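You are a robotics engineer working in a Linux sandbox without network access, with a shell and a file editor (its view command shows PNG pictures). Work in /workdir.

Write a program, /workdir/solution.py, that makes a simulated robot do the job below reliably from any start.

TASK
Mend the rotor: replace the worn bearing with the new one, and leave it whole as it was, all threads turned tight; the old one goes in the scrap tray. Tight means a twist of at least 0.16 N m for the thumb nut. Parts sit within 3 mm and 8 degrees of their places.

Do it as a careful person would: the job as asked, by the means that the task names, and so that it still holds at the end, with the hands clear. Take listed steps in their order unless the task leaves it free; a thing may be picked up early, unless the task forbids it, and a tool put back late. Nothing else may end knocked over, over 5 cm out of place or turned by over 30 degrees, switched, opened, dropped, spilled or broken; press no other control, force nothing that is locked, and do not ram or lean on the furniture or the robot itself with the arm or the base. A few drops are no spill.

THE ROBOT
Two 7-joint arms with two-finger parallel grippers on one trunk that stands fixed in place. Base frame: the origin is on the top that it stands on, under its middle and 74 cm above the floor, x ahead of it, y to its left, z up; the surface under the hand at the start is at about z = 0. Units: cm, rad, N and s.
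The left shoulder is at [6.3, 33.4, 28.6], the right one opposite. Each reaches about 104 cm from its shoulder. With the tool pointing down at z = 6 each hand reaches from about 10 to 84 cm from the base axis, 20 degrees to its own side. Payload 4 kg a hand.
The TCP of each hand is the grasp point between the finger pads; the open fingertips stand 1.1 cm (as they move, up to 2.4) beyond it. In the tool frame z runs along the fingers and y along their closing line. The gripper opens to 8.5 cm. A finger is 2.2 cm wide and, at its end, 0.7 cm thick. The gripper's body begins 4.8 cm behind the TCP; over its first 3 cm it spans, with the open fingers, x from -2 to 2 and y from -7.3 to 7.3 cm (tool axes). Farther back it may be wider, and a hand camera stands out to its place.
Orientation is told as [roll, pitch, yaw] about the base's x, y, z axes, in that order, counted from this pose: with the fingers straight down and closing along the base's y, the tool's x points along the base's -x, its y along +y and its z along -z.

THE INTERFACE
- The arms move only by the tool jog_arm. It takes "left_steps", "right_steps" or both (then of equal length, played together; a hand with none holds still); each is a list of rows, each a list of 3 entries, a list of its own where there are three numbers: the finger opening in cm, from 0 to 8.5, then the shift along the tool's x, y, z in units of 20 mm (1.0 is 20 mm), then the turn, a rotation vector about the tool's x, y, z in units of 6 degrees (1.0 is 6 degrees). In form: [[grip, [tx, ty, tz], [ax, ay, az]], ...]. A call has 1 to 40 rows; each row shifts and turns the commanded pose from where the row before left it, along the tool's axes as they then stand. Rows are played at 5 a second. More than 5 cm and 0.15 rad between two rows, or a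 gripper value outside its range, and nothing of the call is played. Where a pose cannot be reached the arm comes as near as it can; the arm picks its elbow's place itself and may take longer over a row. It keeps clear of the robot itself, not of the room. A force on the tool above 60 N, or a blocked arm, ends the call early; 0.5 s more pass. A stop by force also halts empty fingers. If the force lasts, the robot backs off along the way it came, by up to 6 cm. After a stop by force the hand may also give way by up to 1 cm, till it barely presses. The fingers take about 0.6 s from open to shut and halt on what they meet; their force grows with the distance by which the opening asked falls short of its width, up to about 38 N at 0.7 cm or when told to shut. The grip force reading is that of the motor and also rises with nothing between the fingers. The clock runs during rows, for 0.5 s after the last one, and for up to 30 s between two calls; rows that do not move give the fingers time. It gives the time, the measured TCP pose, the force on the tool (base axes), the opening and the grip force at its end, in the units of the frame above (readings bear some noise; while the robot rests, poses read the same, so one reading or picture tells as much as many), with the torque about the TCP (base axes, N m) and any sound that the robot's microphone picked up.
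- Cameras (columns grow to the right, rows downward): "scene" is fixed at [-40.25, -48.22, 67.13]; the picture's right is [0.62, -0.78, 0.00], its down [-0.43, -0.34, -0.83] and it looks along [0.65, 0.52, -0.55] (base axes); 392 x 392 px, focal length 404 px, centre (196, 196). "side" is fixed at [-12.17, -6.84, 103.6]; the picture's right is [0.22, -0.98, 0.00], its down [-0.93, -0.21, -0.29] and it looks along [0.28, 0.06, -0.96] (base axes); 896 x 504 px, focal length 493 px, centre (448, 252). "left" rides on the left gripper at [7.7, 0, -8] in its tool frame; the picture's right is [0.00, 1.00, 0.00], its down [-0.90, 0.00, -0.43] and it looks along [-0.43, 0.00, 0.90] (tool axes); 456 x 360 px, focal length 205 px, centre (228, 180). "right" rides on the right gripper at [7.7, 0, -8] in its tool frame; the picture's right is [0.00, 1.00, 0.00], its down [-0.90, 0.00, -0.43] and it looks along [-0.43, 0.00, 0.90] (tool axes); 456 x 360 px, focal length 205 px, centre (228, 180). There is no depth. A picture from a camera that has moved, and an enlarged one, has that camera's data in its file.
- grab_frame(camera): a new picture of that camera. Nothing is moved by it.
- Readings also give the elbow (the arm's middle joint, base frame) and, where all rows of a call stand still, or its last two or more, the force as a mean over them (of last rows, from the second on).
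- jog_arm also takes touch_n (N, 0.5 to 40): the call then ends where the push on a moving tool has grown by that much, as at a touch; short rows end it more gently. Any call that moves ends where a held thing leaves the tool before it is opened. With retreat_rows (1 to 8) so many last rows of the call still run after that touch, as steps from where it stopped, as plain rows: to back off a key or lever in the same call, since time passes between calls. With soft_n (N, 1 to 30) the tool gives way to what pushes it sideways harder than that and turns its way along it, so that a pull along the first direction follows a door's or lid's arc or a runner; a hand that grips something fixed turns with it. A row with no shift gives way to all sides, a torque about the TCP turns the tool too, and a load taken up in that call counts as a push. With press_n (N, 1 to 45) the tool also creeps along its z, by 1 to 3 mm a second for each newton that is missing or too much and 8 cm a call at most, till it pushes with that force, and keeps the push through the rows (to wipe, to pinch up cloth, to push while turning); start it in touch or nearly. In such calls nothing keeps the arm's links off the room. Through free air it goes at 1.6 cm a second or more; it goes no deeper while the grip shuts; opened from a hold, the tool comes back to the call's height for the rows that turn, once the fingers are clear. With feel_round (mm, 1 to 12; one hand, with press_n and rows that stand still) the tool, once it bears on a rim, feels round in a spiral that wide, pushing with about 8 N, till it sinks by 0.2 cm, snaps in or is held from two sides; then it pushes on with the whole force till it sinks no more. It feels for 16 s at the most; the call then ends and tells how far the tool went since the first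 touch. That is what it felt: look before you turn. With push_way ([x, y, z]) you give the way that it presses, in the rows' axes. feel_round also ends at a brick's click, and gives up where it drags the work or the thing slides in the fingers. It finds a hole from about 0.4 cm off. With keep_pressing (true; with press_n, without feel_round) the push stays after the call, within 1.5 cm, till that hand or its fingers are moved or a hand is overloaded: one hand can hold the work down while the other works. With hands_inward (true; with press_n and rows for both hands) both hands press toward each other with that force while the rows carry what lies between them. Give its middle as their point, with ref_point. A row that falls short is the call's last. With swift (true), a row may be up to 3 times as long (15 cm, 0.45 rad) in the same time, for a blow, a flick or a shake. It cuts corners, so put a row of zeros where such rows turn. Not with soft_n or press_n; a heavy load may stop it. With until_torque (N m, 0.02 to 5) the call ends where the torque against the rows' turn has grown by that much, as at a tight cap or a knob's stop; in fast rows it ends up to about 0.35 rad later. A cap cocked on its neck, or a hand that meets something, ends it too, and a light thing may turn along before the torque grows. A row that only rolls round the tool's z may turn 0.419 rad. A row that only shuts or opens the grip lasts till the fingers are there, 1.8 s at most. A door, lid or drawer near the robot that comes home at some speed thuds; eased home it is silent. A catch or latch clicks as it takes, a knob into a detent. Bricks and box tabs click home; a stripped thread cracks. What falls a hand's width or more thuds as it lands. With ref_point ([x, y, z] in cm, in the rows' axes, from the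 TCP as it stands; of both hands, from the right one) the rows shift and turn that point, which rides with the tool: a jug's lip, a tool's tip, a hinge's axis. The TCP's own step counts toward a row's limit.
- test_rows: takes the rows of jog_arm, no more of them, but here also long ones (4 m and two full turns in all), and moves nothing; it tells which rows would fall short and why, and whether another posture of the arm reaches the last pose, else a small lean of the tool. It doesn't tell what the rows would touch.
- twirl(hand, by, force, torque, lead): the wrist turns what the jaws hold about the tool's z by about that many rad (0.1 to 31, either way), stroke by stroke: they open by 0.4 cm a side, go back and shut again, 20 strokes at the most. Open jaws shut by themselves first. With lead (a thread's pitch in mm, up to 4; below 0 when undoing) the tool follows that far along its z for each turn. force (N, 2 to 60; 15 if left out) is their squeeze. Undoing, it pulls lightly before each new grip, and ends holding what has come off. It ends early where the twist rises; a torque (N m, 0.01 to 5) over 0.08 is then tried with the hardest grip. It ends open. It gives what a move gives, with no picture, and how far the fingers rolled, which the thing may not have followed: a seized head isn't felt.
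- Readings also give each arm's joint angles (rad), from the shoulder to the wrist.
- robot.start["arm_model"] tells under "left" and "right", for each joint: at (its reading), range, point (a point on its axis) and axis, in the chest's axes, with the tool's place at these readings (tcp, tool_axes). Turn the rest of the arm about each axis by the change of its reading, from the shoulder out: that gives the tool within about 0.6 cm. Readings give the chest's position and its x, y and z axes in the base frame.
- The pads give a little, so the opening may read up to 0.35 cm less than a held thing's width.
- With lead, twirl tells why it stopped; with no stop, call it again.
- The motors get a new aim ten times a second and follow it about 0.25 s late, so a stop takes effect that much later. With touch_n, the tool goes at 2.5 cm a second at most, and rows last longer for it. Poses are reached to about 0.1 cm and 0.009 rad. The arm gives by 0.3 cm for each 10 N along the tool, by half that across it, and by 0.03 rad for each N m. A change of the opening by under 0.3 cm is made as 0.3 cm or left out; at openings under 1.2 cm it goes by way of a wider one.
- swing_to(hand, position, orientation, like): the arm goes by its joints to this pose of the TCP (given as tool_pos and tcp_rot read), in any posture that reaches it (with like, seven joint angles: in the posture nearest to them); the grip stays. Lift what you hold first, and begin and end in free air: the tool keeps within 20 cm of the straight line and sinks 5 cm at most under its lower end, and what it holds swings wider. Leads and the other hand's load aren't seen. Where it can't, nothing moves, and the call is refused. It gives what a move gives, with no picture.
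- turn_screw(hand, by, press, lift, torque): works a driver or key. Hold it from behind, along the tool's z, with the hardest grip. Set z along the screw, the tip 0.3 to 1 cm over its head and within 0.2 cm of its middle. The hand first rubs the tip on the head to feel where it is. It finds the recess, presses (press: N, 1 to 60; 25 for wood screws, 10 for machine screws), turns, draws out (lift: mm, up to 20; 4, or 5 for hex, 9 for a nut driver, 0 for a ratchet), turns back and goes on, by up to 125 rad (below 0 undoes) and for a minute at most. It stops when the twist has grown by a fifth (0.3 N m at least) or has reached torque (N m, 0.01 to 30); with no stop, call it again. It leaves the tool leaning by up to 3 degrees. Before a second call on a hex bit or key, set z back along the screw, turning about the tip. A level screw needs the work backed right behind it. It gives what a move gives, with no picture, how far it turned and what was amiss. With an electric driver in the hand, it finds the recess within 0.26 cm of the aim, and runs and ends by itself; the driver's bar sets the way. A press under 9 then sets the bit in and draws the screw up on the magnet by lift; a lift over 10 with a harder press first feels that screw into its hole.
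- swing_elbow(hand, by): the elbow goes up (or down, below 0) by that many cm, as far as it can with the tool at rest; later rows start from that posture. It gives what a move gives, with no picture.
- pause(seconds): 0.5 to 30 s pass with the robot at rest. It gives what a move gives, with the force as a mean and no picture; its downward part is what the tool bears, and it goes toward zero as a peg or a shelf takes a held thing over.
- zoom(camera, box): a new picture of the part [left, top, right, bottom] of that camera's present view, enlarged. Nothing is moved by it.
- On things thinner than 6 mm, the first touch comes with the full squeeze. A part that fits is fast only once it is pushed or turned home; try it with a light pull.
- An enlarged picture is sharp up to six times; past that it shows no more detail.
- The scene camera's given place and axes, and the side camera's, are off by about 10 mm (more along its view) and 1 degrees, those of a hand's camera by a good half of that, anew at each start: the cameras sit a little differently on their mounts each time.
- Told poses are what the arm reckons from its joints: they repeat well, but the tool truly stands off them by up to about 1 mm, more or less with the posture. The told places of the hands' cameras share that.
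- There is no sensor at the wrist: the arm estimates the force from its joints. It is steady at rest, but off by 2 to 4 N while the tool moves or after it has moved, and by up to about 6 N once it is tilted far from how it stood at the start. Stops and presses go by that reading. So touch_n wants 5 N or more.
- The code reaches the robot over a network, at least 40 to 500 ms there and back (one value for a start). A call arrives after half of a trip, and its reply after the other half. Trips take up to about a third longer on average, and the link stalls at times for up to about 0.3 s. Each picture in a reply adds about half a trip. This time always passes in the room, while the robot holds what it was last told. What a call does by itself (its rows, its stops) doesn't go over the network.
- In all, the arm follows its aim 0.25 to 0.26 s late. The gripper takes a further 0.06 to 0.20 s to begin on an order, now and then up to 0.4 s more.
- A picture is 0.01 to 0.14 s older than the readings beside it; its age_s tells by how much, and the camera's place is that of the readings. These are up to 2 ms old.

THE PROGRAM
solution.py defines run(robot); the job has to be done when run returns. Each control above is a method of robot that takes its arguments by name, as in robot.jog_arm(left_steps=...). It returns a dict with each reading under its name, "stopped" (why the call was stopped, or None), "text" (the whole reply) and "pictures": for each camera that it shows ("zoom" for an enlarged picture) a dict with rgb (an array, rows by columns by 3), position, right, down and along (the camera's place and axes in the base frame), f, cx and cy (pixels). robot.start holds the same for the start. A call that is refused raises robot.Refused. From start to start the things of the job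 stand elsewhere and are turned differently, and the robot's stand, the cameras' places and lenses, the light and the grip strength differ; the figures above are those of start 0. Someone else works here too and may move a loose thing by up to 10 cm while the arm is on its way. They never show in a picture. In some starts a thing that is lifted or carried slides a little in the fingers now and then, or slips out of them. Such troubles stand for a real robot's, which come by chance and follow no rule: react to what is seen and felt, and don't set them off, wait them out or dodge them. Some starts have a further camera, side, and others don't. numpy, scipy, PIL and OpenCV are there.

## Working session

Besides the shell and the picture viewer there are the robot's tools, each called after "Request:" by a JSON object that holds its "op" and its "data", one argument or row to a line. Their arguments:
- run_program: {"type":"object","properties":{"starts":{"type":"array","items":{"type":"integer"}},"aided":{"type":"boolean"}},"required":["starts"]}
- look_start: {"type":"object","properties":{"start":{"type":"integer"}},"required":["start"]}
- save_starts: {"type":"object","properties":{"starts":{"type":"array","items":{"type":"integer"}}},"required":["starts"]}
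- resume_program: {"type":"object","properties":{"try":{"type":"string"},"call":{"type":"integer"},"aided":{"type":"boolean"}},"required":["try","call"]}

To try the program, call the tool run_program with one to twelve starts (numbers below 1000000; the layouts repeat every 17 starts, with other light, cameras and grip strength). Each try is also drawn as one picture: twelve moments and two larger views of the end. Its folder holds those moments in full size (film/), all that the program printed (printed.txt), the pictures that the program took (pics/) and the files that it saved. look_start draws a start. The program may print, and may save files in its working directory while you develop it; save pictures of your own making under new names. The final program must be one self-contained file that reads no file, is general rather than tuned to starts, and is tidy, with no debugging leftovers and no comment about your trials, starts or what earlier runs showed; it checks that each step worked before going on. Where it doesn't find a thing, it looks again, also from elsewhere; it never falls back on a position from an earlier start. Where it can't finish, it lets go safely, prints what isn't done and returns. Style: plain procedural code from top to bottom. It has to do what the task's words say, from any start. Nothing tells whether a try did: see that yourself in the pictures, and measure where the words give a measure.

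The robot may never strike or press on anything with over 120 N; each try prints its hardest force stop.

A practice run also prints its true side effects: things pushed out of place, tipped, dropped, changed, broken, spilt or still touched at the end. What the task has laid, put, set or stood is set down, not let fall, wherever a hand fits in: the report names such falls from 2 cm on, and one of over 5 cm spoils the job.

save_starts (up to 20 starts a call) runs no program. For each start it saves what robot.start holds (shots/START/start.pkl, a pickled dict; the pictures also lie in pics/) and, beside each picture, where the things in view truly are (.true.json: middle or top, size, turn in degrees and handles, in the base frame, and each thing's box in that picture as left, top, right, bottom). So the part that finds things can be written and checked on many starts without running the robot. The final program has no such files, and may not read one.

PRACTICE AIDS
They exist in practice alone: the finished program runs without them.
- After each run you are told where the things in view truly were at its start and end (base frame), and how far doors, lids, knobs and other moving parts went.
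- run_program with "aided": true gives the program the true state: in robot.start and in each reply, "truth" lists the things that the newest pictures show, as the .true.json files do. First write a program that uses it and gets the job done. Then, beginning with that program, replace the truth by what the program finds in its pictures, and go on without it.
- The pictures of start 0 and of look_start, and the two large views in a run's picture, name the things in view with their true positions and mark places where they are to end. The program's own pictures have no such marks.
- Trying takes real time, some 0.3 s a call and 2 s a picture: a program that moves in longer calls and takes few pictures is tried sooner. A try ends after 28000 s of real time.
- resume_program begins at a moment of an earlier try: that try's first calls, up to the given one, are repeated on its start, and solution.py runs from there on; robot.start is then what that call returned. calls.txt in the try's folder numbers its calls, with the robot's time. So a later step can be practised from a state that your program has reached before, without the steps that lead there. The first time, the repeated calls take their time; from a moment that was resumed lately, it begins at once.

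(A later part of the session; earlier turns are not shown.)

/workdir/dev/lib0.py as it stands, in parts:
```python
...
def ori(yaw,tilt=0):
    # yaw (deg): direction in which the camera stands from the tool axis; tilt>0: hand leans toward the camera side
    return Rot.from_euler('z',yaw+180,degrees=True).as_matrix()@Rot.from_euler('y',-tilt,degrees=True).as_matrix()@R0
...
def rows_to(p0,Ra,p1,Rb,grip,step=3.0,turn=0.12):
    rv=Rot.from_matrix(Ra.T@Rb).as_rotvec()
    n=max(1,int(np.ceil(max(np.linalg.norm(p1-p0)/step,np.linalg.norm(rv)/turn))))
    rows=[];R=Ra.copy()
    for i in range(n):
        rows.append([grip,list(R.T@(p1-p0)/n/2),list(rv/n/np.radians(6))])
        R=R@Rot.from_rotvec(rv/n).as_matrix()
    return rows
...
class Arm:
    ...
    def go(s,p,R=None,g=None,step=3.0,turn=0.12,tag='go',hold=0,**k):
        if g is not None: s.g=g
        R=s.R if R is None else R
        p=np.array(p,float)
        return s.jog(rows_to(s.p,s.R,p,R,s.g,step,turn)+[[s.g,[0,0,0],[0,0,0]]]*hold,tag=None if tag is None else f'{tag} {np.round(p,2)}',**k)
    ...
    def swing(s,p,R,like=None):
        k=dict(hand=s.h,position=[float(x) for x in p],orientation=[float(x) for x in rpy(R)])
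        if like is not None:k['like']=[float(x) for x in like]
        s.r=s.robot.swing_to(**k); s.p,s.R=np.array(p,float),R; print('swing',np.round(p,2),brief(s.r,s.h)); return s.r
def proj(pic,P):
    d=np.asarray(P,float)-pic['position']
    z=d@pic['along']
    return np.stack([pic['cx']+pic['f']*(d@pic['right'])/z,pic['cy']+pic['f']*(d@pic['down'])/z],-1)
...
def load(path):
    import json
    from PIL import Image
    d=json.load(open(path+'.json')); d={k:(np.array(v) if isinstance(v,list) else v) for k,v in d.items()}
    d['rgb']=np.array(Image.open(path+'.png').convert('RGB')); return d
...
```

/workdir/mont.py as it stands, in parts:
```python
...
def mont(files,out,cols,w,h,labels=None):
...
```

```bash
cd /workdir; cut -c1-130 runs/009_start0/printed.txt | head -28;  cut -c1-130 runs/009_start13/printed.txt | head -28; python3 - <<'E'
import pickle,numpy as np
np.set_printoptions(precision=3,suppress=True)
for s in (0,3):
    d=pickle.load(open(f'shots/{s}/start.pkl','rb'))
    for h in('left','right'):
        m=d['arm_model'][h]; print(s,h)
        for k,v in m.items(): print('  ',k,np.array(v).tolist())
E
```

```text
open 10.0 hand yaw -149.9 z 15.34 F [1.0, 0.5, 0.7] M [-0.02, 0.29, 0.18] w 4.6 g 0.0 (-90.0, 13.1) []
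pause {'seconds': 1} t=11.8 p=[9.82, -5.06, 15.35] rot=[-0.002, -0.005, -2.616] F=[1.0, 0.7, 0.7] M=[-0.03, 0.29, 0.17] w=4.6 g=0.
open pause 11.8 hand yaw -149.9 z 15.35 F [1.0, 0.7, 0.7] M [-0.03, 0.29, 0.17] w 4.6 g 0.0 (-90.0, 13.1) []
shut 13.4 hand yaw -149.8 z 15.36 F [-1.3, 1.9, 0.7] M [0.01, 0.23, 0.08] w 3.4 g 38.2 (-90.0, 13.1) []
pause {'seconds': 1} t=15.3 p=[9.8, -5.02, 15.36] rot=[-0.004, -0.005, -2.615] F=[-1.5, 2.1, 0.5] M=[-0.03, 0.19, 0.07] w=3.4 g=37
shut pause 15.3 hand yaw -149.8 z 15.36 F [-1.5, 2.1, 0.5] M [-0.03, 0.19, 0.07] w 3.4 g 37.6 (-90.0, 13.1) []
roll 2 17.0 hand yaw -148.4 z 15.36 F [0.6, 1.3, 0.8] M [-0.12, 0.34, -0.26] w 3.4 g 37.9 (-89.0, 13.1) []
roll 2 18.7 hand yaw -146.5 z 15.36 F [0.5, -0.7, 1.0] M [0.0, 0.24, -0.24] w 3.4 g 38.2 (-87.0, 13.1) []
roll 2 20.4 hand yaw -144.6 z 15.37 F [0.1, 0.4, 0.0] M [-0.1, 0.06, -0.29] w 3.4 g 37.8 (-85.0, 13.1) []
roll 2 22.1 hand yaw -142.2 z 15.37 F [0.6, -0.7, 1.2] M [-0.01, 0.28, -0.21] w 3.4 g 37.9 (-82.0, 13.1) []
roll 2 23.9 hand yaw -140.4 z 15.37 F [-0.7, 0.2, 0.0] M [-0.16, 0.14, -0.2] w 3.4 g 37.8 (-81.0, 13.1) []
roll 2 25.6 hand yaw -138.3 z 15.37 F [0.2, -0.1, 0.4] M [-0.35, 0.22, -0.11] w 3.4 g 37.9 (-79.0, 13.1) []
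roll 2 27.2 hand yaw -136.3 z 15.37 F [-0.6, -1.6, 1.6] M [0.13, 0.04, -0.12] w 3.4 g 37.7 (-77.0, 13.1) []
roll 2 29.0 hand yaw -134.2 z 15.37 F [0.9, 0.0, 1.2] M [0.03, 0.37, -0.06] w 3.4 g 37.3 (-75.0, 13.1) []
roll 10 30.7 hand yaw -124.0 z 15.37 F [0.9, -0.2, -0.3] M [0.13, 0.18, 0.16] w 3.4 g 37.9 (-65.0, 13.1) []
roll 10 32.4 hand yaw -114.1 z 15.38 F [-0.3, -0.1, 0.2] M [-0.19, -0.09, 0.19] w 3.4 g 38.0 (-55.0, 13.1) []
roll 10 34.1 hand yaw -104.1 z 15.38 F [0.9, 0.1, -0.8] M [-0.1, 0.21, 0.17] w 3.4 g 37.3 (-45.0, 13.1) []
roll 74 36.7 hand yaw -30.0 z 15.41 F [1.0, 0.4, 1.0] M [-0.08, 0.25, 0.13] w 3.4 g 37.8 (29.0, 13.1) []
roll -20 38.6 hand yaw -49.8 z 15.4 F [0.9, 0.1, 0.9] M [-0.14, 0.26, 0.04] w 3.4 g 37.7 (9.0, 13.1) []
roll -20 40.5 hand yaw -70.1 z 15.4 F [-0.3, 0.3, -0.5] M [-0.14, 0.09, 0.16] w 3.4 g 37.7 (-11.0, 13.1) []
roll -20 42.4 hand yaw -89.9 z 15.39 F [0.2, 0.9, 0.0] M [-0.21, 0.2, 0.16] w 3.4 g 38.4 (-31.0, 13.1) []
roll -10 44.1 hand yaw -100.0 z 15.38 F [0.2, 0.2, -0.7] M [-0.05, 0.08, 0.12] w 3.4 g 37.3 (-41.0, 13.1) []
roll -10 45.8 hand yaw -109.9 z 15.38 F [1.4, 0.0, 0.5] M [0.02, 0.23, 0.09] w 3.4 g 37.4 (-51.0, 13.1) []
roll -10 47.5 hand yaw -119.7 z 15.37 F [1.4, 0.2, -1.0] M [-0.09, 0.31, 0.01] w 3.4 g 37.9 (-60.0, 13.1) []
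roll -10 49.4 hand yaw -129.6 z 15.37 F [0.0, -0.2, 0.5] M [-0.07, 0.21, 0.16] w 3.4 g 37.6 (-70.0, 13.1) []
roll -3 51.1 hand yaw -132.9 z 15.37 F [1.4, 0.8, -0.8] M [-0.17, 0.23, 0.25] w 3.4 g 38.2 (-74.0, 13.1) []
roll -3 52.8 hand yaw -135.5 z 15.37 F [0.7, 0.4, 1.2] M [-0.21, 0.19, 0.15] w 3.4 g 37.8 (-76.0, 13.1) []
roll -3 54.5 hand yaw -138.5 z 15.37 F [1.7, -0.5, 0.1] M [0.02, 0.27, 0.41] w 3.4 g 37.4 (-79.0, 13.1) []
open 8.9 hand yaw -149.9 z 15.36 F [-0.7, 0.2, -0.6] M [-0.06, -0.2, -0.02] w 4.64 g 0.0 (-90.0, 13.1) []
pause {'seconds': 1} t=10.5 p=[9.75, 0.01, 15.37] rot=[-0.002, -0.004, -2.618] F=[-0.7, 0.3, -0.5] M=[-0.08, -0.2, -0.02] w=4.64 g
open pause 10.5 hand yaw -150.0 z 15.37 F [-0.7, 0.3, -0.5] M [-0.08, -0.2, -0.02] w 4.64 g 0.0 (-90.0, 13.1) []
shut 12.1 hand yaw -150.0 z 15.37 F [-0.6, -0.1, -0.1] M [-0.05, -0.22, -0.02] w 3.39 g 40.0 (-90.0, 13.1) []
pause {'seconds': 1} t=13.7 p=[9.75, -0.0, 15.37] rot=[-0.002, -0.004, -2.618] F=[-0.6, -0.1, -0.2] M=[-0.06, -0.23, -0.03] w=3.39
shut pause 13.7 hand yaw -150.0 z 15.37 F [-0.6, -0.1, -0.2] M [-0.06, -0.23, -0.03] w 3.39 g 39.4 (-90.0, 13.1) []
roll 2 15.2 hand yaw -148.5 z 15.37 F [-1.0, 0.2, -0.4] M [0.01, -0.13, -0.37] w 3.39 g 40.0 (-89.0, 13.1) []
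roll 2 16.6 hand yaw -146.6 z 15.37 F [-0.7, -0.9, -0.6] M [0.15, -0.15, -0.29] w 3.39 g 40.2 (-87.0, 13.1) []
roll 2 18.1 hand yaw -144.5 z 15.37 F [-0.3, 0.0, 0.3] M [-0.17, -0.07, -0.29] w 3.39 g 39.9 (-85.0, 13.1) []
roll 2 19.5 hand yaw -142.6 z 15.37 F [-1.3, 0.1, 0.6] M [-0.19, 0.02, -0.26] w 3.39 g 39.9 (-83.0, 13.1) []
roll 2 21.0 hand yaw -140.4 z 15.37 F [-1.7, -0.5, 0.4] M [-0.04, -0.23, -0.24] w 3.39 g 39.8 (-81.0, 13.1) []
roll 2 22.4 hand yaw -138.3 z 15.37 F [0.0, 0.1, -0.3] M [-0.12, 0.0, -0.22] w 3.39 g 40.2 (-78.0, 13.1) []
roll 2 23.9 hand yaw -136.3 z 15.38 F [-0.6, -0.3, 1.5] M [-0.1, -0.09, -0.12] w 3.39 g 40.0 (-76.0, 13.1) []
roll 2 25.4 hand yaw -134.3 z 15.38 F [-0.7, -0.2, 0.7] M [-0.06, -0.07, -0.05] w 3.39 g 39.4 (-74.0, 13.1) []
roll 10 26.8 hand yaw -123.9 z 15.38 F [-0.5, -0.6, 0.8] M [0.08, -0.19, -0.01] w 3.39 g 39.6 (-64.0, 13.1) []
roll 10 28.5 hand yaw -114.1 z 15.38 F [0.4, 0.0, 0.5] M [-0.08, -0.03, -0.13] w 3.39 g 39.9 (-54.0, 13.1) []
roll 10 29.9 hand yaw -103.9 z 15.39 F [-0.9, 0.1, 0.2] M [0.02, -0.1, 0.05] w 3.39 g 39.2 (-44.0, 13.1) []
roll 74 32.1 hand yaw -29.8 z 15.41 F [-2.2, -0.1, 0.1] M [-0.11, -0.17, 0.03] w 3.39 g 39.6 (30.0, 13.1) []
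roll -20 33.8 hand yaw -50.0 z 15.4 F [-0.9, -2.6, 0.8] M [-0.12, -0.21, -0.1] w 3.39 g 40.0 (10.0, 13.1) []
roll -20 35.4 hand yaw -69.8 z 15.4 F [-0.7, -4.8, 0.6] M [0.35, -0.29, 0.01] w 3.39 g 39.8 (-10.0, 13.1) []
roll -20 37.0 hand yaw -90.1 z 15.39 F [0.0, -2.5, 0.4] M [-0.1, -0.17, 0.03] w 3.39 g 39.5 (-30.0, 13.1) []
roll -10 38.5 hand yaw -99.9 z 15.38 F [-0.4, -3.4, 0.3] M [-0.16, -0.22, -0.02] w 3.39 g 39.9 (-40.0, 13.1) []
roll -10 39.9 hand yaw -110.1 z 15.42 F [-0.9, 0.4, 0.4] M [-0.23, -0.02, 0.0] w 3.39 g 39.8 (-50.0, 13.1) []
roll -10 41.4 hand yaw -119.9 z 15.41 F [-1.4, -0.8, 0.7] M [-0.12, -0.22, -0.15] w 3.39 g 39.2 (-60.0, 13.1) []
roll -10 42.9 hand yaw -129.9 z 15.41 F [-1.5, 1.3, 0.6] M [-0.35, -0.28, 0.05] w 3.39 g 39.6 (-70.0, 13.1) []
roll -3 44.3 hand yaw -132.7 z 15.41 F [-2.1, 0.5, -0.7] M [-0.14, -0.27, -0.04] w 3.39 g 39.6 (-73.0, 13.1) []
roll -3 45.7 hand yaw -135.6 z 15.41 F [-1.4, 0.0, -0.4] M [-0.12, -0.38, 0.09] w 3.39 g 39.9 (-75.0, 13.1) []
roll -3 47.2 hand yaw -138.6 z 15.41 F [-1.9, 0.8, 0.4] M [-0.24, -0.34, 0.26] w 3.39 g 39.8 (-78.0, 13.1) []
0 left
   at [0.59079, 0.14451, -0.05236, 1.34146, 0.0082, 1.65527, 2.49966]
   range [[-3.05433, 3.05433], [-2.19911, 2.19911], [-3.05433, 3.05433], [0.03491, 2.53073], [-3.05433, 3.05433], [-2.04204, 2.04204], [-3.05433, 3.05433]]
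   point [[6.0, 33.0, -12.83], [6.3, 33.45, 0.0], [9.17, 32.29, 20.82], [11.3, 30.09, 41.65], [27.56, 17.15, 43.42], [36.0, 10.82, 44.32], [36.0, 10.81, 27.58]]
   axis [[0.0, 0.0, -1.0], [0.557, 0.8305, 0.0], [0.1195, -0.0802, 0.9896], [0.5992, 0.8006, -0.0075], [0.7981, -0.5965, 0.0849], [0.5986, 0.801, 0.0007], [0.0008, 0.0002, -1.0]]
   slides [False, False, False, False, False, False, False]
   tcp [36.01, 10.81, 13.37]
   tool_axes [[-1.0, -0.0001, -0.0008], [-0.0001, 1.0, 0.0002], [0.0008, 0.0002, -1.0]]
0 right
   at [2.11115, -0.54542, 1.28107, 1.72631, 0.52098, 1.58336, 2.27277]
   range [[-3.05433, 3.05433], [-2.19911, 2.19911], [-3.05433, 3.05433], [0.03491, 2.53073], [-3.05433, 3.05433], [-2.04204, 2.04204], [-3.05433, 3.05433]]
   point [[6.0, -33.0, -12.83], [6.46, -32.72, 0.0], [12.62, -41.75, 17.99], [17.81, -50.76, 36.29], [30.86, -34.5, 36.9], [37.69, -26.41, 37.05], [37.7, -26.39, 20.3]]
   axis [[0.0, 0.0, 1.0], [-0.8575, -0.5145, 0.0], [-0.2669, 0.4449, -0.8549], [-0.6665, 0.5555, 0.4972], [-0.6464, -0.7629, -0.014], [-0.763, 0.6464, -0.0006], [-0.0014, -0.0007, 1.0]]
   slides [False, False, False, False, False, False, False]
   tcp [37.72, -26.38, 6.1]
   tool_axes [[-1.0, 0.0009, -0.0014], [0.0009, 1.0, 0.0007], [0.0014, 0.0007, -1.0]]
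3 left
   at [0.588, 0.76323, -0.1419, 0.65834, 0.09931, 1.72351, 2.46545]
   range [[-3.05433, 3.05433], [-2.19911, 2.19911], [-3.05433, 3.05433], [0.03491, 2.53073], [-3.05433, 3.05433], [-2.04204, 2.04204], [-3.05433, 3.05433]]
   point [[6.0, 33.0, -12.83], [6.3, 33.45, 0.0], [18.75, 25.91, 15.2], [30.45, 17.35, 30.47], [46.12, 3.98, 33.72], [54.27, -2.58, 35.34], [54.28, -2.6, 18.59]]
   axis [[0.0, 0.0, -1.0], [0.5547, 0.8321, 0.0], [0.5752, -0.3835, 0.7226], [0.6342, 0.767, -0.0978], [0.7711, -0.6181, 0.1529], [0.6254, 0.7803, 0.0002], [0.0007, -0.0003, -1.0]]
   slides [False, False, False, False, False, False, False]
   tcp [54.29, -2.6, 4.39]
   tool_axes [[-1.0, -0.0004, -0.0007], [-0.0004, 1.0, -0.0003], [0.0007, -0.0003, -1.0]]
3 right
   at [0.04922, 0.1199, 0.61715, 1.54828, -0.06981, 1.49557, -2.57192]
   range [[-3.05433, 3.05433], [-2.19911, 2.19911], [-3.05433, 3.05433], [0.03491, 2.53073], [-3.05433, 3.05433], [-2.04204, 2.04204], [-3.05433, 3.05433]]
   point [[6.0, -33.0, -12.83], [6.03, -33.54, 0.0], [8.57, -34.05, 20.89], [11.43, -33.39, 41.73], [29.27, -44.06, 40.12], [38.17, -49.75, 39.33], [38.18, -49.73, 22.58]]
   axis [[0.0, 0.0, 1.0], [-0.0493, 0.9988, 0.0], [-0.1195, -0.0059, -0.9928], [0.5337, 0.8428, -0.0692], [-0.8397, 0.5379, 0.0751], [0.5394, 0.842, 0.0003], [-0.0002, -0.0002, 1.0]]
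   slides [False, False, False, False, False, False, False]
   tcp [38.19, -49.72, 8.38]
   tool_axes [[-1.0, 0.0001, -0.0002], [0.0001, 1.0, 0.0002], [0.0002, 0.0002, -1.0]]
```

```bash
cd /workdir; for s in 3 6; do echo == $s; cut -c1-220 runs/007_start$s/printed.txt | head -50; ls runs/007_start$s/pics | grep png | tr '\n' ' '; done; for r in 002 003 004 005 006; do echo $r; ls runs/${r}_start0/pics | grep png | tr '\n' ' '; echo; done
```

```text
== 3
began 1798473593.4898489
swing [ 24 -14  36] t=5.4 p=[24.04, -13.98, 36.02] rot=[0.002, 0.002, -3.138] F=[-0.1, 0.6, -0.5] M=[-0.02, 0.0, -0.06] w=8.52 g=0.0  
grip t=6.7 p=[24.05, -13.99, 36.01] rot=[0.002, 0.002, -3.14] F=[-0.2, 0.5, -0.5] M=[-0.02, -0.02, -0.06] w=5.0 g=0.1  
go [ 24. -14.  36.] t=9.0 p=[23.99, -14.02, 35.97] rot=[0.0, 0.0, -1.567] F=[0.9, -0.3, -0.3] M=[0.18, -0.01, 0.0] w=5.0 g=0.1  
go [12. -4. 24.] t=12.5 p=[12.03, -3.96, 23.93] rot=[0.007, 0.002, 3.14] F=[0.8, 0.4, 0.3] M=[0.05, 0.29, 0.02] w=0.0 g=27.1  
go [ 4.8  0.  18. ] t=14.1 p=[4.78, 0.0, 17.94] rot=[0.005, 0.002, -3.142] F=[0.4, 0.4, 0.9] M=[0.04, 0.17, 0.04] w=0.0 g=27.1  
go [ 4.8  0.  14.2] t=15.1 p=[4.85, -0.01, 14.2] rot=[0.005, 0.0, -3.142] F=[-0.4, -0.4, -0.3] M=[0.21, 0.14, -0.08] w=0.0 g=27.4  
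go [ 4.8  0.  11.9] t=18.1 p=[4.81, 0.04, 11.92] rot=[0.005, 0.0, 3.142] F=[0.5, 0.3, 1.4] M=[0.06, 0.15, 0.02] w=0.0 g=27.6  
go [ 4.8  0.  20. ] t=19.9 p=[4.8, 0.01, 20.09] rot=[-0.002, -0.002, 3.141] F=[0.5, 1.2, 0.4] M=[0.03, 0.12, -0.09] w=0.0 g=27.2  
real 42.065078020095825 1798473635.5549285
000_left.png 000_right.png 000_scene.png 000_side.png 004_zoom.png 005_zoom.png 007_zoom.png 008_zoom.png 015_zoom.png 016_zoom.png == 6
began 1798473593.0924022
swing [ 24 -14  36] t=7.7 p=[23.98, -14.03, 36.04] rot=[0.0, 0.002, 3.14] F=[0.3, 0.0, -0.6] M=[0.19, 0.26, 0.16] w=8.51 g=0.1  
grip t=9.0 p=[23.98, -14.03, 36.03] rot=[0.0, 0.002, 3.14] F=[0.2, -0.1, -0.6] M=[0.21, 0.23, 0.16] w=5.02 g=0.0  
go [ 24. -14.  36.] t=12.2 p=[23.98, -13.95, 35.92] rot=[0.0, 0.001, -1.566] F=[0.4, -0.1, -1.8] M=[0.19, 0.06, 0.08] w=5.02 g=0.0  
go [12. -4. 24.] t=16.8 p=[11.99, -4.02, 23.91] rot=[0.002, -0.002, 3.138] F=[-0.7, 0.4, -0.5] M=[0.06, -0.22, -0.07] w=0.0 g=22.7  
go [ 4.8  0.  18. ] t=18.6 p=[4.78, -0.01, 17.97] rot=[0.002, -0.002, -3.14] F=[1.6, 0.2, 0.6] M=[0.04, 0.22, 0.06] w=0.0 g=22.2  
go [ 4.8  0.  14.2] t=19.9 p=[4.87, 0.0, 14.19] rot=[0.0, -0.002, 3.141] F=[0.1, 0.0, -0.1] M=[0.1, 0.18, -0.05] w=0.0 g=22.8  
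go [ 4.8  0.  11.9] t=23.2 p=[4.79, 0.0, 11.95] rot=[0.0, -0.002, -3.141] F=[0.0, 0.6, -1.3] M=[-0.16, 0.14, 0.15] w=0.0 g=22.4  
go [ 4.8  0.  20. ] t=26.0 p=[4.78, -0.02, 20.05] rot=[-0.002, -0.004, -3.14] F=[-1.0, 1.2, -3.0] M=[0.03, -0.12, 0.07] w=0.0 g=22.8  
real 50.15637469291687 1798473643.2487783
000_left.png 000_right.png 000_scene.png 000_side.png 004_zoom.png 005_zoom.png 007_zoom.png 008_zoom.png 015_zoom.png 017_zoom.png 002
000_left.png 000_right.png 000_scene.png 000_side.png 001_zoom.png 002_zoom.png 003_zoom.png 004_zoom.png 005_zoom.png 006_zoom.png 007_zoom.png 008_zoom.png 013_right.png 
003
000_left.png 000_right.png 000_scene.png 000_side.png 009_right.png 012_right.png 016_right.png 019_right.png 035_scene.png 036_side.png 
004
000_left.png 000_right.png 000_scene.png 000_side.png 016_right.png 017_zoom.png 018_zoom.png 019_zoom.png 023_right.png 024_zoom.png 026_zoom.png 030_zoom.png 031_zoom.png 034_zoom.png 
005
000_left.png 000_right.png 000_scene.png 000_side.png 111_zoom.png 
006
112_zoom.png 116_zoom.png 118_zoom.png 125_right.png 126_zoom.png 130_zoom.png 134_zoom.png 142_right.png 143_zoom.png 147_zoom.png 151_zoom.png 158_right.png 159_zoom.png 162_zoom.png 167_zoom.png 174_right.png 175_zoom.png 178_zoom.png 179_zoom.png 182_right.png 183_zoom.png 
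```

View /workdir/shots/3/pics/000_side.png

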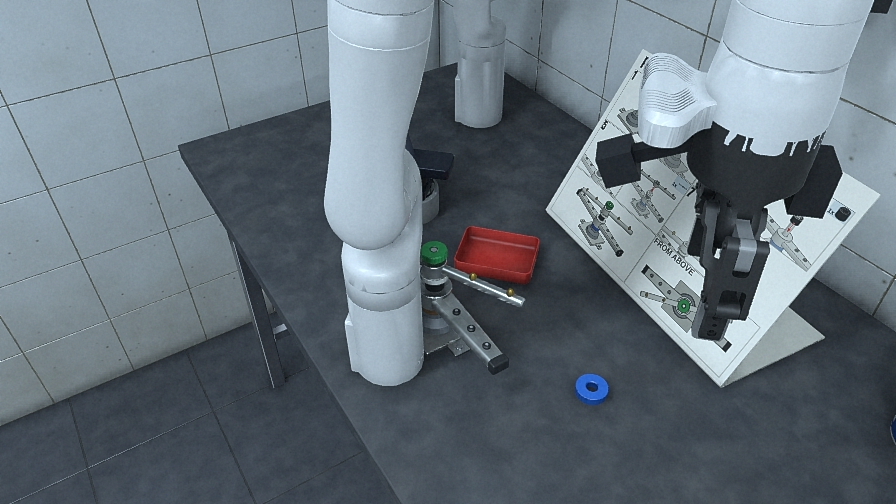

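```bash
cd /workdir; cat > solution.py <<'E'
import sys,time; sys.path.insert(0,'/workdir/dev')
from lib0 import *
def run(robot):
    S=[np.array(t['centre']) for t in robot.start['truth'] if t['name']=='thumb nut'][0]
    h,o=('left','right') if S[1]<0 else ('right','left')
    B={'left':np.array([6,33.]),'right':np.array([6,-33.])}
    a=Arm(robot,h); b=Arm(robot,o); a.g=4.6
    Z=lambda z,p=S:np.array([p[0],p[1],z],float)
    away=np.degrees(np.arctan2(*(S[:2]-B[o])[::-1])); al=np.degrees(np.arctan2(*(S[:2]-B[h])[::-1]))
    print('away',away,'alpha',al)
    u=(S[:2]-B[o])/np.linalg.norm(S[:2]-B[o])
    a.go(a.p+[0,0,8],tag=None)
    a.swing(Z(32,S[:2]+u*14),ori(al))
    print(a.r[h+'_joint angles'])
    def scan():
        for tilt,z in ((0,15.2),(0,9),(15,15),(-15,15),(30,6),(-30,6)):
            out=[]
            for rel in range(-150,151,30):
                R=ori(al+rel,tilt); p0=Z(z+10,S[:2]+u*8)
                rows=rows_to(a.p,a.R,a.p,ori(al+rel),4.6,6,0.5)+rows_to(a.p,ori(al+rel),p0,R,4.6,6,0.3)+rows_to(p0,R,Z(z+10),R,4.6,4,0.3)+rows_to(Z(z+10),R,Z(z),R,4.6,4,0.3)
                t=robot.test_rows(**{h+'_steps':rows})['text']
                out.append(f"{int((al+rel-away+180)%360-180)}:{'ok' if 'every row is in reach' in t else '--'}")
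                if 'every row' not in t and rel in(0,90): last=t
            print(tilt,z,' '.join(out))
        try: print(last[:600])
        except Exception: pass
    scan()
    for az,r,z in ((0,45,40),(-np.sign(away)*45,55,35),(-np.sign(away)*90,55,35)):
        try:
            q=np.radians(az); sg=1 if o=='right' else -1
            b.swing(Z(z,B[o]+r*np.array([np.cos(q),np.sin(q)])),ori(az),like=[sg*q,0.5,0,1.0,0,1.6,0]); print(b.r[o+'_joint angles'],b.r[o+'_elbow'])
        except robot.Refused as e: print('refused',e)
        scan(); robot.grab_frame(camera='side')
E
```

```text
(no output)
```

Request:
{"op": "run_program", "data": {
  "starts": [3,12],
  "aided": true
}}

```text
start 3: the program ran to its end; ended at 60 s after 272 calls; force stops 0; side effects: none; picture: runs/010_start3/film.png
truly, at the start (base frame, cm): new bearing middle [33.1, -32.7, 0.6], turned -63.0 degrees; wash arm middle [10.5, -24.9, 6.0], turned -45.0 degrees; spacer middle [10.5, -24.9, 8.3], turned -45.0 degrees; slide ring middle [10.5, -24.9, 9.7], turned -45.0 degrees; rinse arm middle [10.5, -24.9, 11.3], turned -20.0 degrees; thumb nut middle [10.5, -24.9, 13.1], turned -45.0 degrees; worn bearing middle [10.5, -24.9, 4.1], turned -45.0 degrees; scrap tray top [16.9, -10.1, 0.4], turned 177.0 degrees; leaflet middle [43.7, -6.2, 13.3], turned -51.0 degrees; lid middle [74.5, -31.6, 10.6], turned -39.0 degrees
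truly, at the end (base frame, cm): new bearing middle [33.1, -32.7, 0.6], turned -63.0 degrees; wash arm middle [10.5, -24.9, 6.0], turned -45.0 degrees; spacer middle [10.5, -24.9, 8.3], turned -45.0 degrees; slide ring middle [10.5, -24.9, 9.7], turned -45.0 degrees; rinse arm middle [10.5, -24.9, 11.3], turned -20.0 degrees; thumb nut middle [10.5, -24.9, 13.1], turned -45.0 degrees; worn bearing middle [10.5, -24.9, 4.1], turned -45.0 degrees; scrap tray top [16.9, -10.1, 0.4], turned 177.0 degrees; scrap tray middle [16.9, -10.1, 1.3], turned 177.0 degrees; leaflet middle [43.7, -6.2, 13.3], turned -51.0 degrees
06] w=8.52 g=0.1 
[-0.079, 0.333, -0.124, 1.157, 0.044, 1.651, -0.038] [19.59, -34.61, 68.41]
0 15.2 63:-- 93:-- 123:-- 153:-- -176:-- -146:-- -116:-- -86:-- -56:-- -26:-- 3:--
0 9 63:-- 93:-- 123:-- 153:-- -176:-- -146:-- -116:-- -86:-- -56:-- -26:-- 3:--
15 15 63:-- 93:-- 123:-- 153:-- -176:-- -146:-- -116:-- -86:-- -56:-- -26:-- 3:--
-15 15 63:-- 93:-- 123:-- 153:-- -176:-- -146:-- -116:-- -86:-- -56:-- -26:-- 3:--
30 6 63:ok 93:-- 123:-- 153:-- -176:-- -146:-- -116:-- -86:-- -56:ok -26:ok 3:ok
-30 6 63:-- 93:-- 123:ok 153:-- -176:-- -146:-- -116:-- -86:-- -56:-- -26:-- 3:--
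left hand would fall short: row 8, 9, 10, 11, 12 (row 8: the arm would meet the other arm; short by 0.9 cm and 0.0 rad; no clear posture reaches the last pose from here)
swing [ 44.89 -71.89  35.  ] t=37.8 p=[44.86, -71.92, 34.95] rot=[0.001, 0.002, 2.36] F=[0.3, 0.6, 0.2] M=[0.06, 0.02, -0.06] w=8.52 g=0.1 
[-0.738, 0.595, 0.108, 0.895, -0.059, 1.651, 0.042] [23.12, -49.32, 63.4]
0 15.2 63:-- 93:-- 123:-- 153:-- -176:-- -146:-- -116:-- -86:-- -56:-- -26:-- 3:--
0 9 63:-- 93:-- 123:-- 153:-- -176:-- -146:-- -116:-- -86:-- -56:-- -26:-- 3:--
15 15 63:-- 93:-- 123:-- 153:-- -176:-- -146:-- -116:-- -86:-- -56:-- -26:-- 3:--
-15 15 63:-- 93:-- 123:-- 153:-- -176:-- -146:-- -116:-- -86:-- -56:-- -26:-- 3:--
30 6 63:ok 93:-- 123:-- 153:-- -176:-- -146:-- -116:-- -86:-- -56:ok -26:ok 3:ok
-30 6 63:-- 93:-- 123:ok 153:-- -176:-- -146:-- -116:-- -86:-- -56:-- -26:-- 3:--
left hand would fall short: row 8, 9, 10, 11, 12 (row 8: the arm would meet the other arm; short by 0.9 cm and 0.0 rad; no clear posture reaches the last pose from here)
swing [  6. -88.  35.] t=50.4 p=[5.92, -88.02, 34.93] rot=[-0.004, -0.002, 1.574] F=[-0.9, -0.2, 0.2] M=[0.14, -0.01, 0.07] w=8.52 g=0.1 
[-1.553, 0.599, 0.051, 0.892, -0.031, 1.655, 0.026] [5.9, -56.7, 63.3]
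0 15.2 63:-- 93:-- 123:-- 153:-- -176:-- -146:-- -116:-- -86:-- -56:-- -26:-- 3:--
0 9 63:-- 93:-- 123:-- 153:-- -176:-- -146:-- -116:-- -86:-- -56:-- -26:-- 3:--
15 15 63:-- 93:-- 123:-- 153:-- -176:-- -146:-- -116:-- -86:-- -56:-- -26:ok 3:ok
-15 15 63:-- 93:-- 123:-- 153:-- -176:-- -146:-- -116:-- -86:-- -56:-- -26:-- 3:--
30 6 63:ok 93:-- 123:-- 153:-- -176:-- -146:-- -116:-- -86:-- -56:ok -26:ok 3:ok
-30 6 63:-- 93:-- 123:ok 153:ok -176:ok -146:ok -116:-- -86:-- -56:-- -26:-- 3:--
left hand would fall short: row 8, 9, 10, 11, 12 (row 8: the arm would meet the other arm; short by 0.8 cm and 0.0 rad; no clear posture reaches the last pose from here)

start 12: the program ran to its end; ended at 149 s after 272 calls; force stops 0; side effects: none; picture: runs/010_start12/film.png
truly, at the start (base frame, cm): new bearing middle [3.5, -8.3, 0.6], turned 48.0 degrees; wash arm middle [3.4, 17.8, 6.0], turned -135.0 degrees; spacer middle [3.4, 17.8, 8.3], turned -135.0 degrees; slide ring middle [3.4, 17.8, 9.7], turned -146.0 degrees; rinse arm middle [3.4, 17.8, 11.3], turned -133.0 degrees; thumb nut middle [3.4, 17.8, 13.1], turned -135.0 degrees; worn bearing middle [3.4, 17.8, 4.1], turned -135.0 degrees; scrap tray top [31.6, 32.6, 0.4], turned -149.0 degrees; leaflet middle [36.5, 1.2, 13.3], turned -147.0 degrees; scrap tray middle [31.6, 32.6, 1.3], turned -149.0 degrees
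truly, at the end (base frame, cm): new bearing middle [3.5, -8.3, 0.6], turned 48.0 degrees; wash arm middle [3.4, 17.8, 6.0], turned -135.0 degrees; spacer middle [3.4, 17.8, 8.3], turned -135.0 degrees; slide ring middle [3.4, 17.8, 9.7], turned -146.0 degrees; rinse arm middle [3.4, 17.8, 11.3], turned -133.0 degrees; thumb nut middle [3.4, 17.8, 13.1], turned -135.0 degrees; worn bearing middle [3.4, 17.8, 4.1], turned -135.0 degrees; scrap tray top [31.6, 32.6, 0.4], turned -149.0 degrees; leaflet middle [36.5, 1.2, 13.3], turned -147.0 degrees
[19.79, 34.91, 68.31]
0 15.2 42:ok 72:ok 102:ok 132:ok 162:-- -167:-- -137:ok -107:ok -77:ok -47:-- -17:--
0 9 42:ok 72:ok 102:ok 132:ok 162:-- -167:-- -137:ok -107:ok -77:ok -47:-- -17:--
15 15 42:ok 72:ok 102:ok 132:ok 162:-- -167:-- -137:ok -107:ok -77:ok -47:-- -17:--
-15 15 42:ok 72:ok 102:ok 132:ok 162:ok -167:ok -137:ok -107:ok -77:ok -47:-- -17:--
30 6 42:ok 72:ok 102:ok 132:ok 162:-- -167:-- -137:ok -107:ok -77:-- -47:-- -17:--
-30 6 42:ok 72:ok 102:ok 132:-- 162:-- -167:ok -137:ok -107:ok -77:ok -47:-- -17:--
right hand would fall short: row 5, 6, 7, 8, 9, 10, 11, 12 (row 5: the arm would meet the robot's body; short by 3.9 cm and 0.122 rad; another posture of the arm reaches the last pose)
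swing [44.89 71.89 35.  ] t=83.3 p=[44.9, 71.94, 35.02] rot=[0.0, 0.0, -2.355] F=[-0.8, 0.5, -1.3] M=[0.05, -0.22, 0.05] w=8.51 g=0.0 
[-0.74, 0.597, 0.108, 0.894, -0.063, 1.655, 0.038] [23.09, 49.39, 63.39]
0 15.2 42:ok 72:ok 102:ok 132:ok 162:-- -167:ok -137:ok -107:ok -77:ok -47:-- -17:--
0 9 42:ok 72:ok 102:ok 132:ok 162:-- -167:ok -137:ok -107:ok -77:ok -47:-- -17:--
15 15 42:ok 72:ok 102:ok 132:ok 162:-- -167:-- -137:ok -107:ok -77:ok -47:-- -17:--
-15 15 42:ok 72:ok 102:ok 132:ok 162:ok -167:ok -137:ok -107:ok -77:ok -47:-- -17:--
30 6 42:ok 72:ok 102:ok 132:ok 162:-- -167:-- -137:ok -107:ok -77:-- -47:-- -17:--
-30 6 42:ok 72:ok 102:ok 132:-- 162:-- -167:ok -137:ok -107:ok -77:ok -47:-- -17:--
right hand would fall short: row 5, 6, 7, 8, 9, 10, 11, 12 (row 5: the arm would meet the robot's body; short by 3.9 cm and 0.122 rad; another posture of the arm reaches the last pose)
swing [ 6. 88. 35.] t=117.3 p=[5.95, 88.01, 34.95] rot=[0.004, -0.002, -1.576] F=[0.0, -0.3, -0.7] M=[0.07, -0.02, 0.1] w=8.51 g=0.0 
[-1.557, 0.599, 0.044, 0.892, -0.028, 1.655, 0.024] [5.81, 56.7, 63.29]
0 15.2 42:ok 72:ok 102:ok 132:ok 162:ok -167:ok -137:ok -107:ok -77:ok -47:-- -17:--
0 9 42:ok 72:ok 102:ok 132:ok 162:ok -167:ok -137:ok -107:ok -77:ok -47:-- -17:--
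15 15 42:ok 72:ok 102:ok 132:ok 162:-- -167:-- -137:-- -107:ok -77:ok -47:-- -17:--
-15 15 42:ok 72:ok 102:ok 132:ok 162:ok -167:ok -137:ok -107:ok -77:ok -47:-- -17:--
30 6 42:ok 72:ok 102:ok 132:ok 162:-- -167:-- -137:-- -107:ok -77:-- -47:-- -17:--
-30 6 42:-- 72:ok 102:ok 132:-- 162:-- -167:ok -137:ok -107:ok -77:ok -47:-- -17:--
right hand would fall short: row 5, 6, 7, 8, 9, 10, 11, 12 (row 5: the arm would meet the robot's body; short by 3.9 cm and 0.122 rad; another posture of the arm reaches the last pose)
```

```bash
cd /workdir; ls runs/008_start0/pics | grep png | tr '\n' ' '; cat runs/008_start0/pics/$(ls runs/008_start0/pics | grep 'zoom.json' | head -1); grep -n zoom runs/008_start0/calls.txt | head -40 | cut -c1-150; grep -E '^--|TRUE' runs/008_start0/printed.txt | head -75 | cut -c1-80
```

```text
113_zoom.png 125_zoom.png 130_zoom.png 141_zoom.png 145_zoom.png 157_zoom.png 161_zoom.png 172_zoom.png 177_zoom.png 188_zoom.png 192_zoom.png 204_zoom.png 209_zoom.png 213_zoom.png 222_zoom.png 226_zoom.png 231_zoom.png 239_zoom.png 244_zoom.png 248_zoom.png 257_zoom.png 261_zoom.png 265_zoom.png 274_zoom.png 278_zoom.png 282_zoom.png 291_zoom.png 295_zoom.png 299_zoom.png 366_zoom.png {"position": [-40.25, -48.22, 67.13], "right": [0.6221, -0.7829, 0.0], "down": [-0.4315, -0.3429, -0.8344], "along": [0.6532, 0.5191, -0.5512], "f": 3303.3, "cx": 302.2, "cy": -114.3, "age_s": 0.034}85:85 192.9 s zoom
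96:96 210.6 s zoom
100:100 216.1 s zoom
110:110 233.2 s zoom
114:114 238.8 s zoom
124:124 256.9 s zoom
128:128 262.8 s zoom
138:138 280.7 s zoom
142:142 287.3 s zoom
152:152 306.2 s zoom
156:156 313.3 s zoom
167:167 334.8 s zoom
171:171 339.9 s zoom
175:175 345.5 s zoom
183:183 363.3 s zoom
187:187 368.8 s zoom
191:191 374.4 s zoom
199:199 391.1 s zoom
203:203 396.4 s zoom
207:207 402.2 s zoom
215:215 418.6 s zoom
219:219 423.9 s zoom
223:223 429.5 s zoom
231:231 443.4 s zoom
235:235 448.3 s zoom
239:239 454.7 s zoom
247:247 469.7 s zoom
251:251 475.0 s zoom
255:255 482.4 s zoom
317:317 614.2 s zoom
--put thumb nut
   TRUE thumb nut [30.5, -18.9, 1.4] -34.0 1 [0.6, 2.3]
   TRUE thumb nut [30.5, -18.9, 0.9] -34.0 0 [0.0, 1.7]
--take rinse arm
   TRUE rinse arm [9.8, -5.0, 16.0] -65.0 0 [14.7, 17.2]
--put rinse arm
   TRUE rinse arm [24.5, 0.0, 1.8] -90.0 0 [0.5, 3.1]
   TRUE rinse arm [24.5, 0.1, 1.3] -90.0 0 [0.0, 2.5]
--take slide ring
   TRUE slide ring [9.8, -4.9, 15.1] -90.0 0 [14.7, 15.5]
--put slide ring
   TRUE slide ring [30.6, -10.9, 0.9] -90.0 0 [0.5, 1.3]
   TRUE slide ring [30.6, -10.9, 0.4] -90.0 0 [0.0, 0.8]
--take spacer
   TRUE spacer [9.8, -5.0, 15.7] -90.0 0 [14.7, 16.7]
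--put spacer
   TRUE spacer [30.5, -2.9, 1.5] -90.0 0 [0.5, 2.5]
   TRUE spacer [30.5, -2.9, 1.0] -90.0 0 [0.0, 2.0]
--take wash arm
   TRUE wash arm [9.8, -5.0, 16.0] -90.0 1 [14.3, 17.6]
--put wash arm
   TRUE wash arm [18.4, 6.0, 1.9] -90.0 1 [0.2, 3.5]
   TRUE wash arm [18.4, 6.1, 1.3] -90.0 0 [0.0, 2.6]
--take worn bearing
   TRUE worn bearing [9.8, -5.0, 15.3] -90.0 0 [14.7, 15.9]
--put worn bearing
   TRUE worn bearing [24.8, 25.8, 1.5] 180.0 0 [0.9, 2.1]
   TRUE worn bearing [24.7, 25.8, 1.0] 180.0 0 [0.4, 1.6]
--take new bearing
   TRUE new bearing [7.6, -20.1, 4.6] -156.0 0 [4.0, 5.2]
--put new bearing
   TRUE new bearing [9.8, -5.1, 15.3] 171.0 0 [14.7, 15.9]
   TRUE new bearing [9.8, -5.1, 4.3] 171.0 0 [3.7, 4.9]
   TRUE new bearing [9.9, -5.0, 4.1] 170.0 0 [3.5, 4.7]
--take wash arm
   TRUE wash arm [18.5, 6.0, 5.3] -90.0 0 [3.9, 6.6]
--put wash arm
   TRUE wash arm [9.8, -5.1, 16.0] -90.0 0 [14.7, 17.3]
   TRUE wash arm [9.9, -5.1, 6.4] -90.0 0 [5.0, 7.7]
   TRUE wash arm [9.9, -5.0, 6.0] -90.0 0 [4.7, 7.3]
--take spacer
   TRUE spacer [30.5, -2.8, 5.0] -90.0 0 [4.0, 6.0]
--put spacer
   TRUE spacer [9.8, -4.9, 15.7] -90.0 0 [14.7, 16.7]
   TRUE spacer [9.8, -4.9, 8.7] -90.0 0 [7.7, 9.7]
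   TRUE spacer [9.8, -4.9, 8.3] -90.0 0 [7.3, 9.3]
--take slide ring
   TRUE slide ring [30.7, -10.9, 4.4] -90.0 0 [4.0, 4.8]
--put slide ring
   TRUE slide ring [9.8, -5.1, 15.1] -90.0 0 [14.7, 15.5]
   TRUE slide ring [9.8, -5.1, 10.2] -90.0 0 [9.8, 10.6]
   TRUE slide ring [9.8, -5.1, 9.7] -90.0 0 [9.3, 10.1]
--take rinse arm
   TRUE rinse arm [24.5, 0.1, 5.3] -90.0 0 [4.0, 6.5]
--put rinse arm
   TRUE rinse arm [9.8, -5.1, 15.9] -65.0 0 [14.6, 17.2]
   TRUE rinse arm [9.8, -5.1, 11.6] -65.0 0 [10.3, 13.0]
   TRUE rinse arm [9.8, -5.1, 11.3] -65.0 0 [10.1, 12.6]
--take thumb nut
   TRUE thumb nut [30.6, -18.9, 4.9] -34.0 0 [4.0, 5.7]
   TRUE thumb nut [9.8, -5.0, 14.5] 66.0 0 [13.7, 15.4]
   TRUE thumb nut [9.8, -5.0, 14.3] -175.0 0 [13.5, 15.2]
   TRUE thumb nut [9.8, -5.0, 13.9] -55.0 0 [13.0, 14.7]
   TRUE thumb nut [9.8, -5.0, 13.8] 64.0 0 [12.9, 14.6]
   TRUE thumb nut [9.8, -5.0, 13.7] -177.0 0 [12.8, 14.5]
   TRUE thumb nut [9.8, -5.0, 13.6] -57.0 0 [12.7, 14.4]
   TRUE thumb nut [9.8, -5.0, 13.5] 62.0 0 [12.6, 14.3]
   TRUE thumb nut [9.8, -5.0, 13.4] -179.0 0 [12.5, 14.2]
   TRUE thumb nut [9.8, -5.0, 13.3] -62.0 0 [12.4, 14.1]
   TRUE thumb nut [9.8, -5.0, 13.2] 144.0 0 [12.3, 14.0]
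   TRUE thumb nut [9.8, -5.0, 13.2] 144.0 0 [12.3, 14.0]
   TRUE thumb nut [9.8, -5.0, 13.2] 138.0 0 [12.3, 14.0]
   TRUE thumb nut [9.8, -5.0, 13.2] 132.0 0 [12.3, 14.0]
   TRUE thumb nut [9.8, -5.0, 13.2] 126.0 0 [12.3, 14.0]
   TRUE thumb nut [9.8, -5.0, 13.2] 121.0 0 [12.3, 14.0]
```

```bash
cd /workdir; cat > dev/ds008.py <<'E'
import sys; sys.path.insert(0,'/workdir/dev'); sys.path.insert(0,'/workdir')
from lib0 import *
import cv2
TOP=dict(nut=.8,rinse=1.0,ring=.4,spacer=1.0,wash=1.3,worn=.6,new=.6)
S=(9.81,-4.99)
D=[(125,'rinse',S,11.1),(130,'rinse',S,15.8),(141,'ring',S,9.7),(145,'ring',S,15.1),(157,'spacer',S,8.3),(161,'spacer',S,15.7),(172,'wash',S,6.0),(177,'wash',S,16.0),(188,'worn',S,4.1),(192,'worn',S,15.3),
(204,'new',(7.6,-20.1),.6),(209,'new',(7.6,-20.1),4.6),(213,'new',(9.8,-5.1),15.3),(222,'wash',(18.4,6.1),1.3),(226,'wash',(18.5,6.0),5.25),(231,'wash',(9.8,-5.1),16.0),(239,'spacer',(30.5,-2.9),1.0),(244,'spacer',(30.5,-2.8),5.0),(248,'spacer',(9.8,-4.9),15.7),
(257,'ring',(30.6,-10.9),.4),(261,'ring',(30.7,-10.9),4.4),(265,'ring',(9.8,-5.1),15.1),(274,'rinse',(24.5,.1),1.0),(278,'rinse',(24.5,.1),5.0),(282,'rinse',(9.8,-5.1),15.65),(291,'nut',(30.5,-18.9),.9),(295,'nut',(30.6,-18.9),4.9),(366,'nut',S,13.15)]
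def get(i): return load(f'/workdir/runs/008_start0/pics/{i}_zoom')
def fix(pic,x):
    A=np.array([pic['right'],pic['down'],pic['along']]).T
    B=A@Rot.from_rotvec(x[3:]).as_matrix()
    return dict(pic,position=pic['position']+A@x[:3],right=B[:,0],down=B[:,1],along=B[:,2])
def plan(pic,c,z,half,res):
    g=np.arange(-half,half+res/2,res); X,Y=np.meshgrid(c[0]+g,c[1]+g)
    uv=(proj(pic,np.stack([X,Y,0*X+z],-1))-.5).astype(np.float32)
    return cv2.remap(pic['rgb'],uv[...,0],uv[...,1],cv2.INTER_CUBIC)
if __name__=='__main__':
    from mont import mont
    from PIL import Image
    ims=[Image.fromarray(plan(get(i),c,z+TOP[n],3.2,.02)) for i,n,c,z in D]
    mont(ims,'/tmp/a.png',7,280,280,labels=[f'{d[0]} {d[1]}' for d in D])
    print(get(125)['rgb'].shape)
E
python3 dev/ds008.py
```

```text
(360, 456, 3)
```

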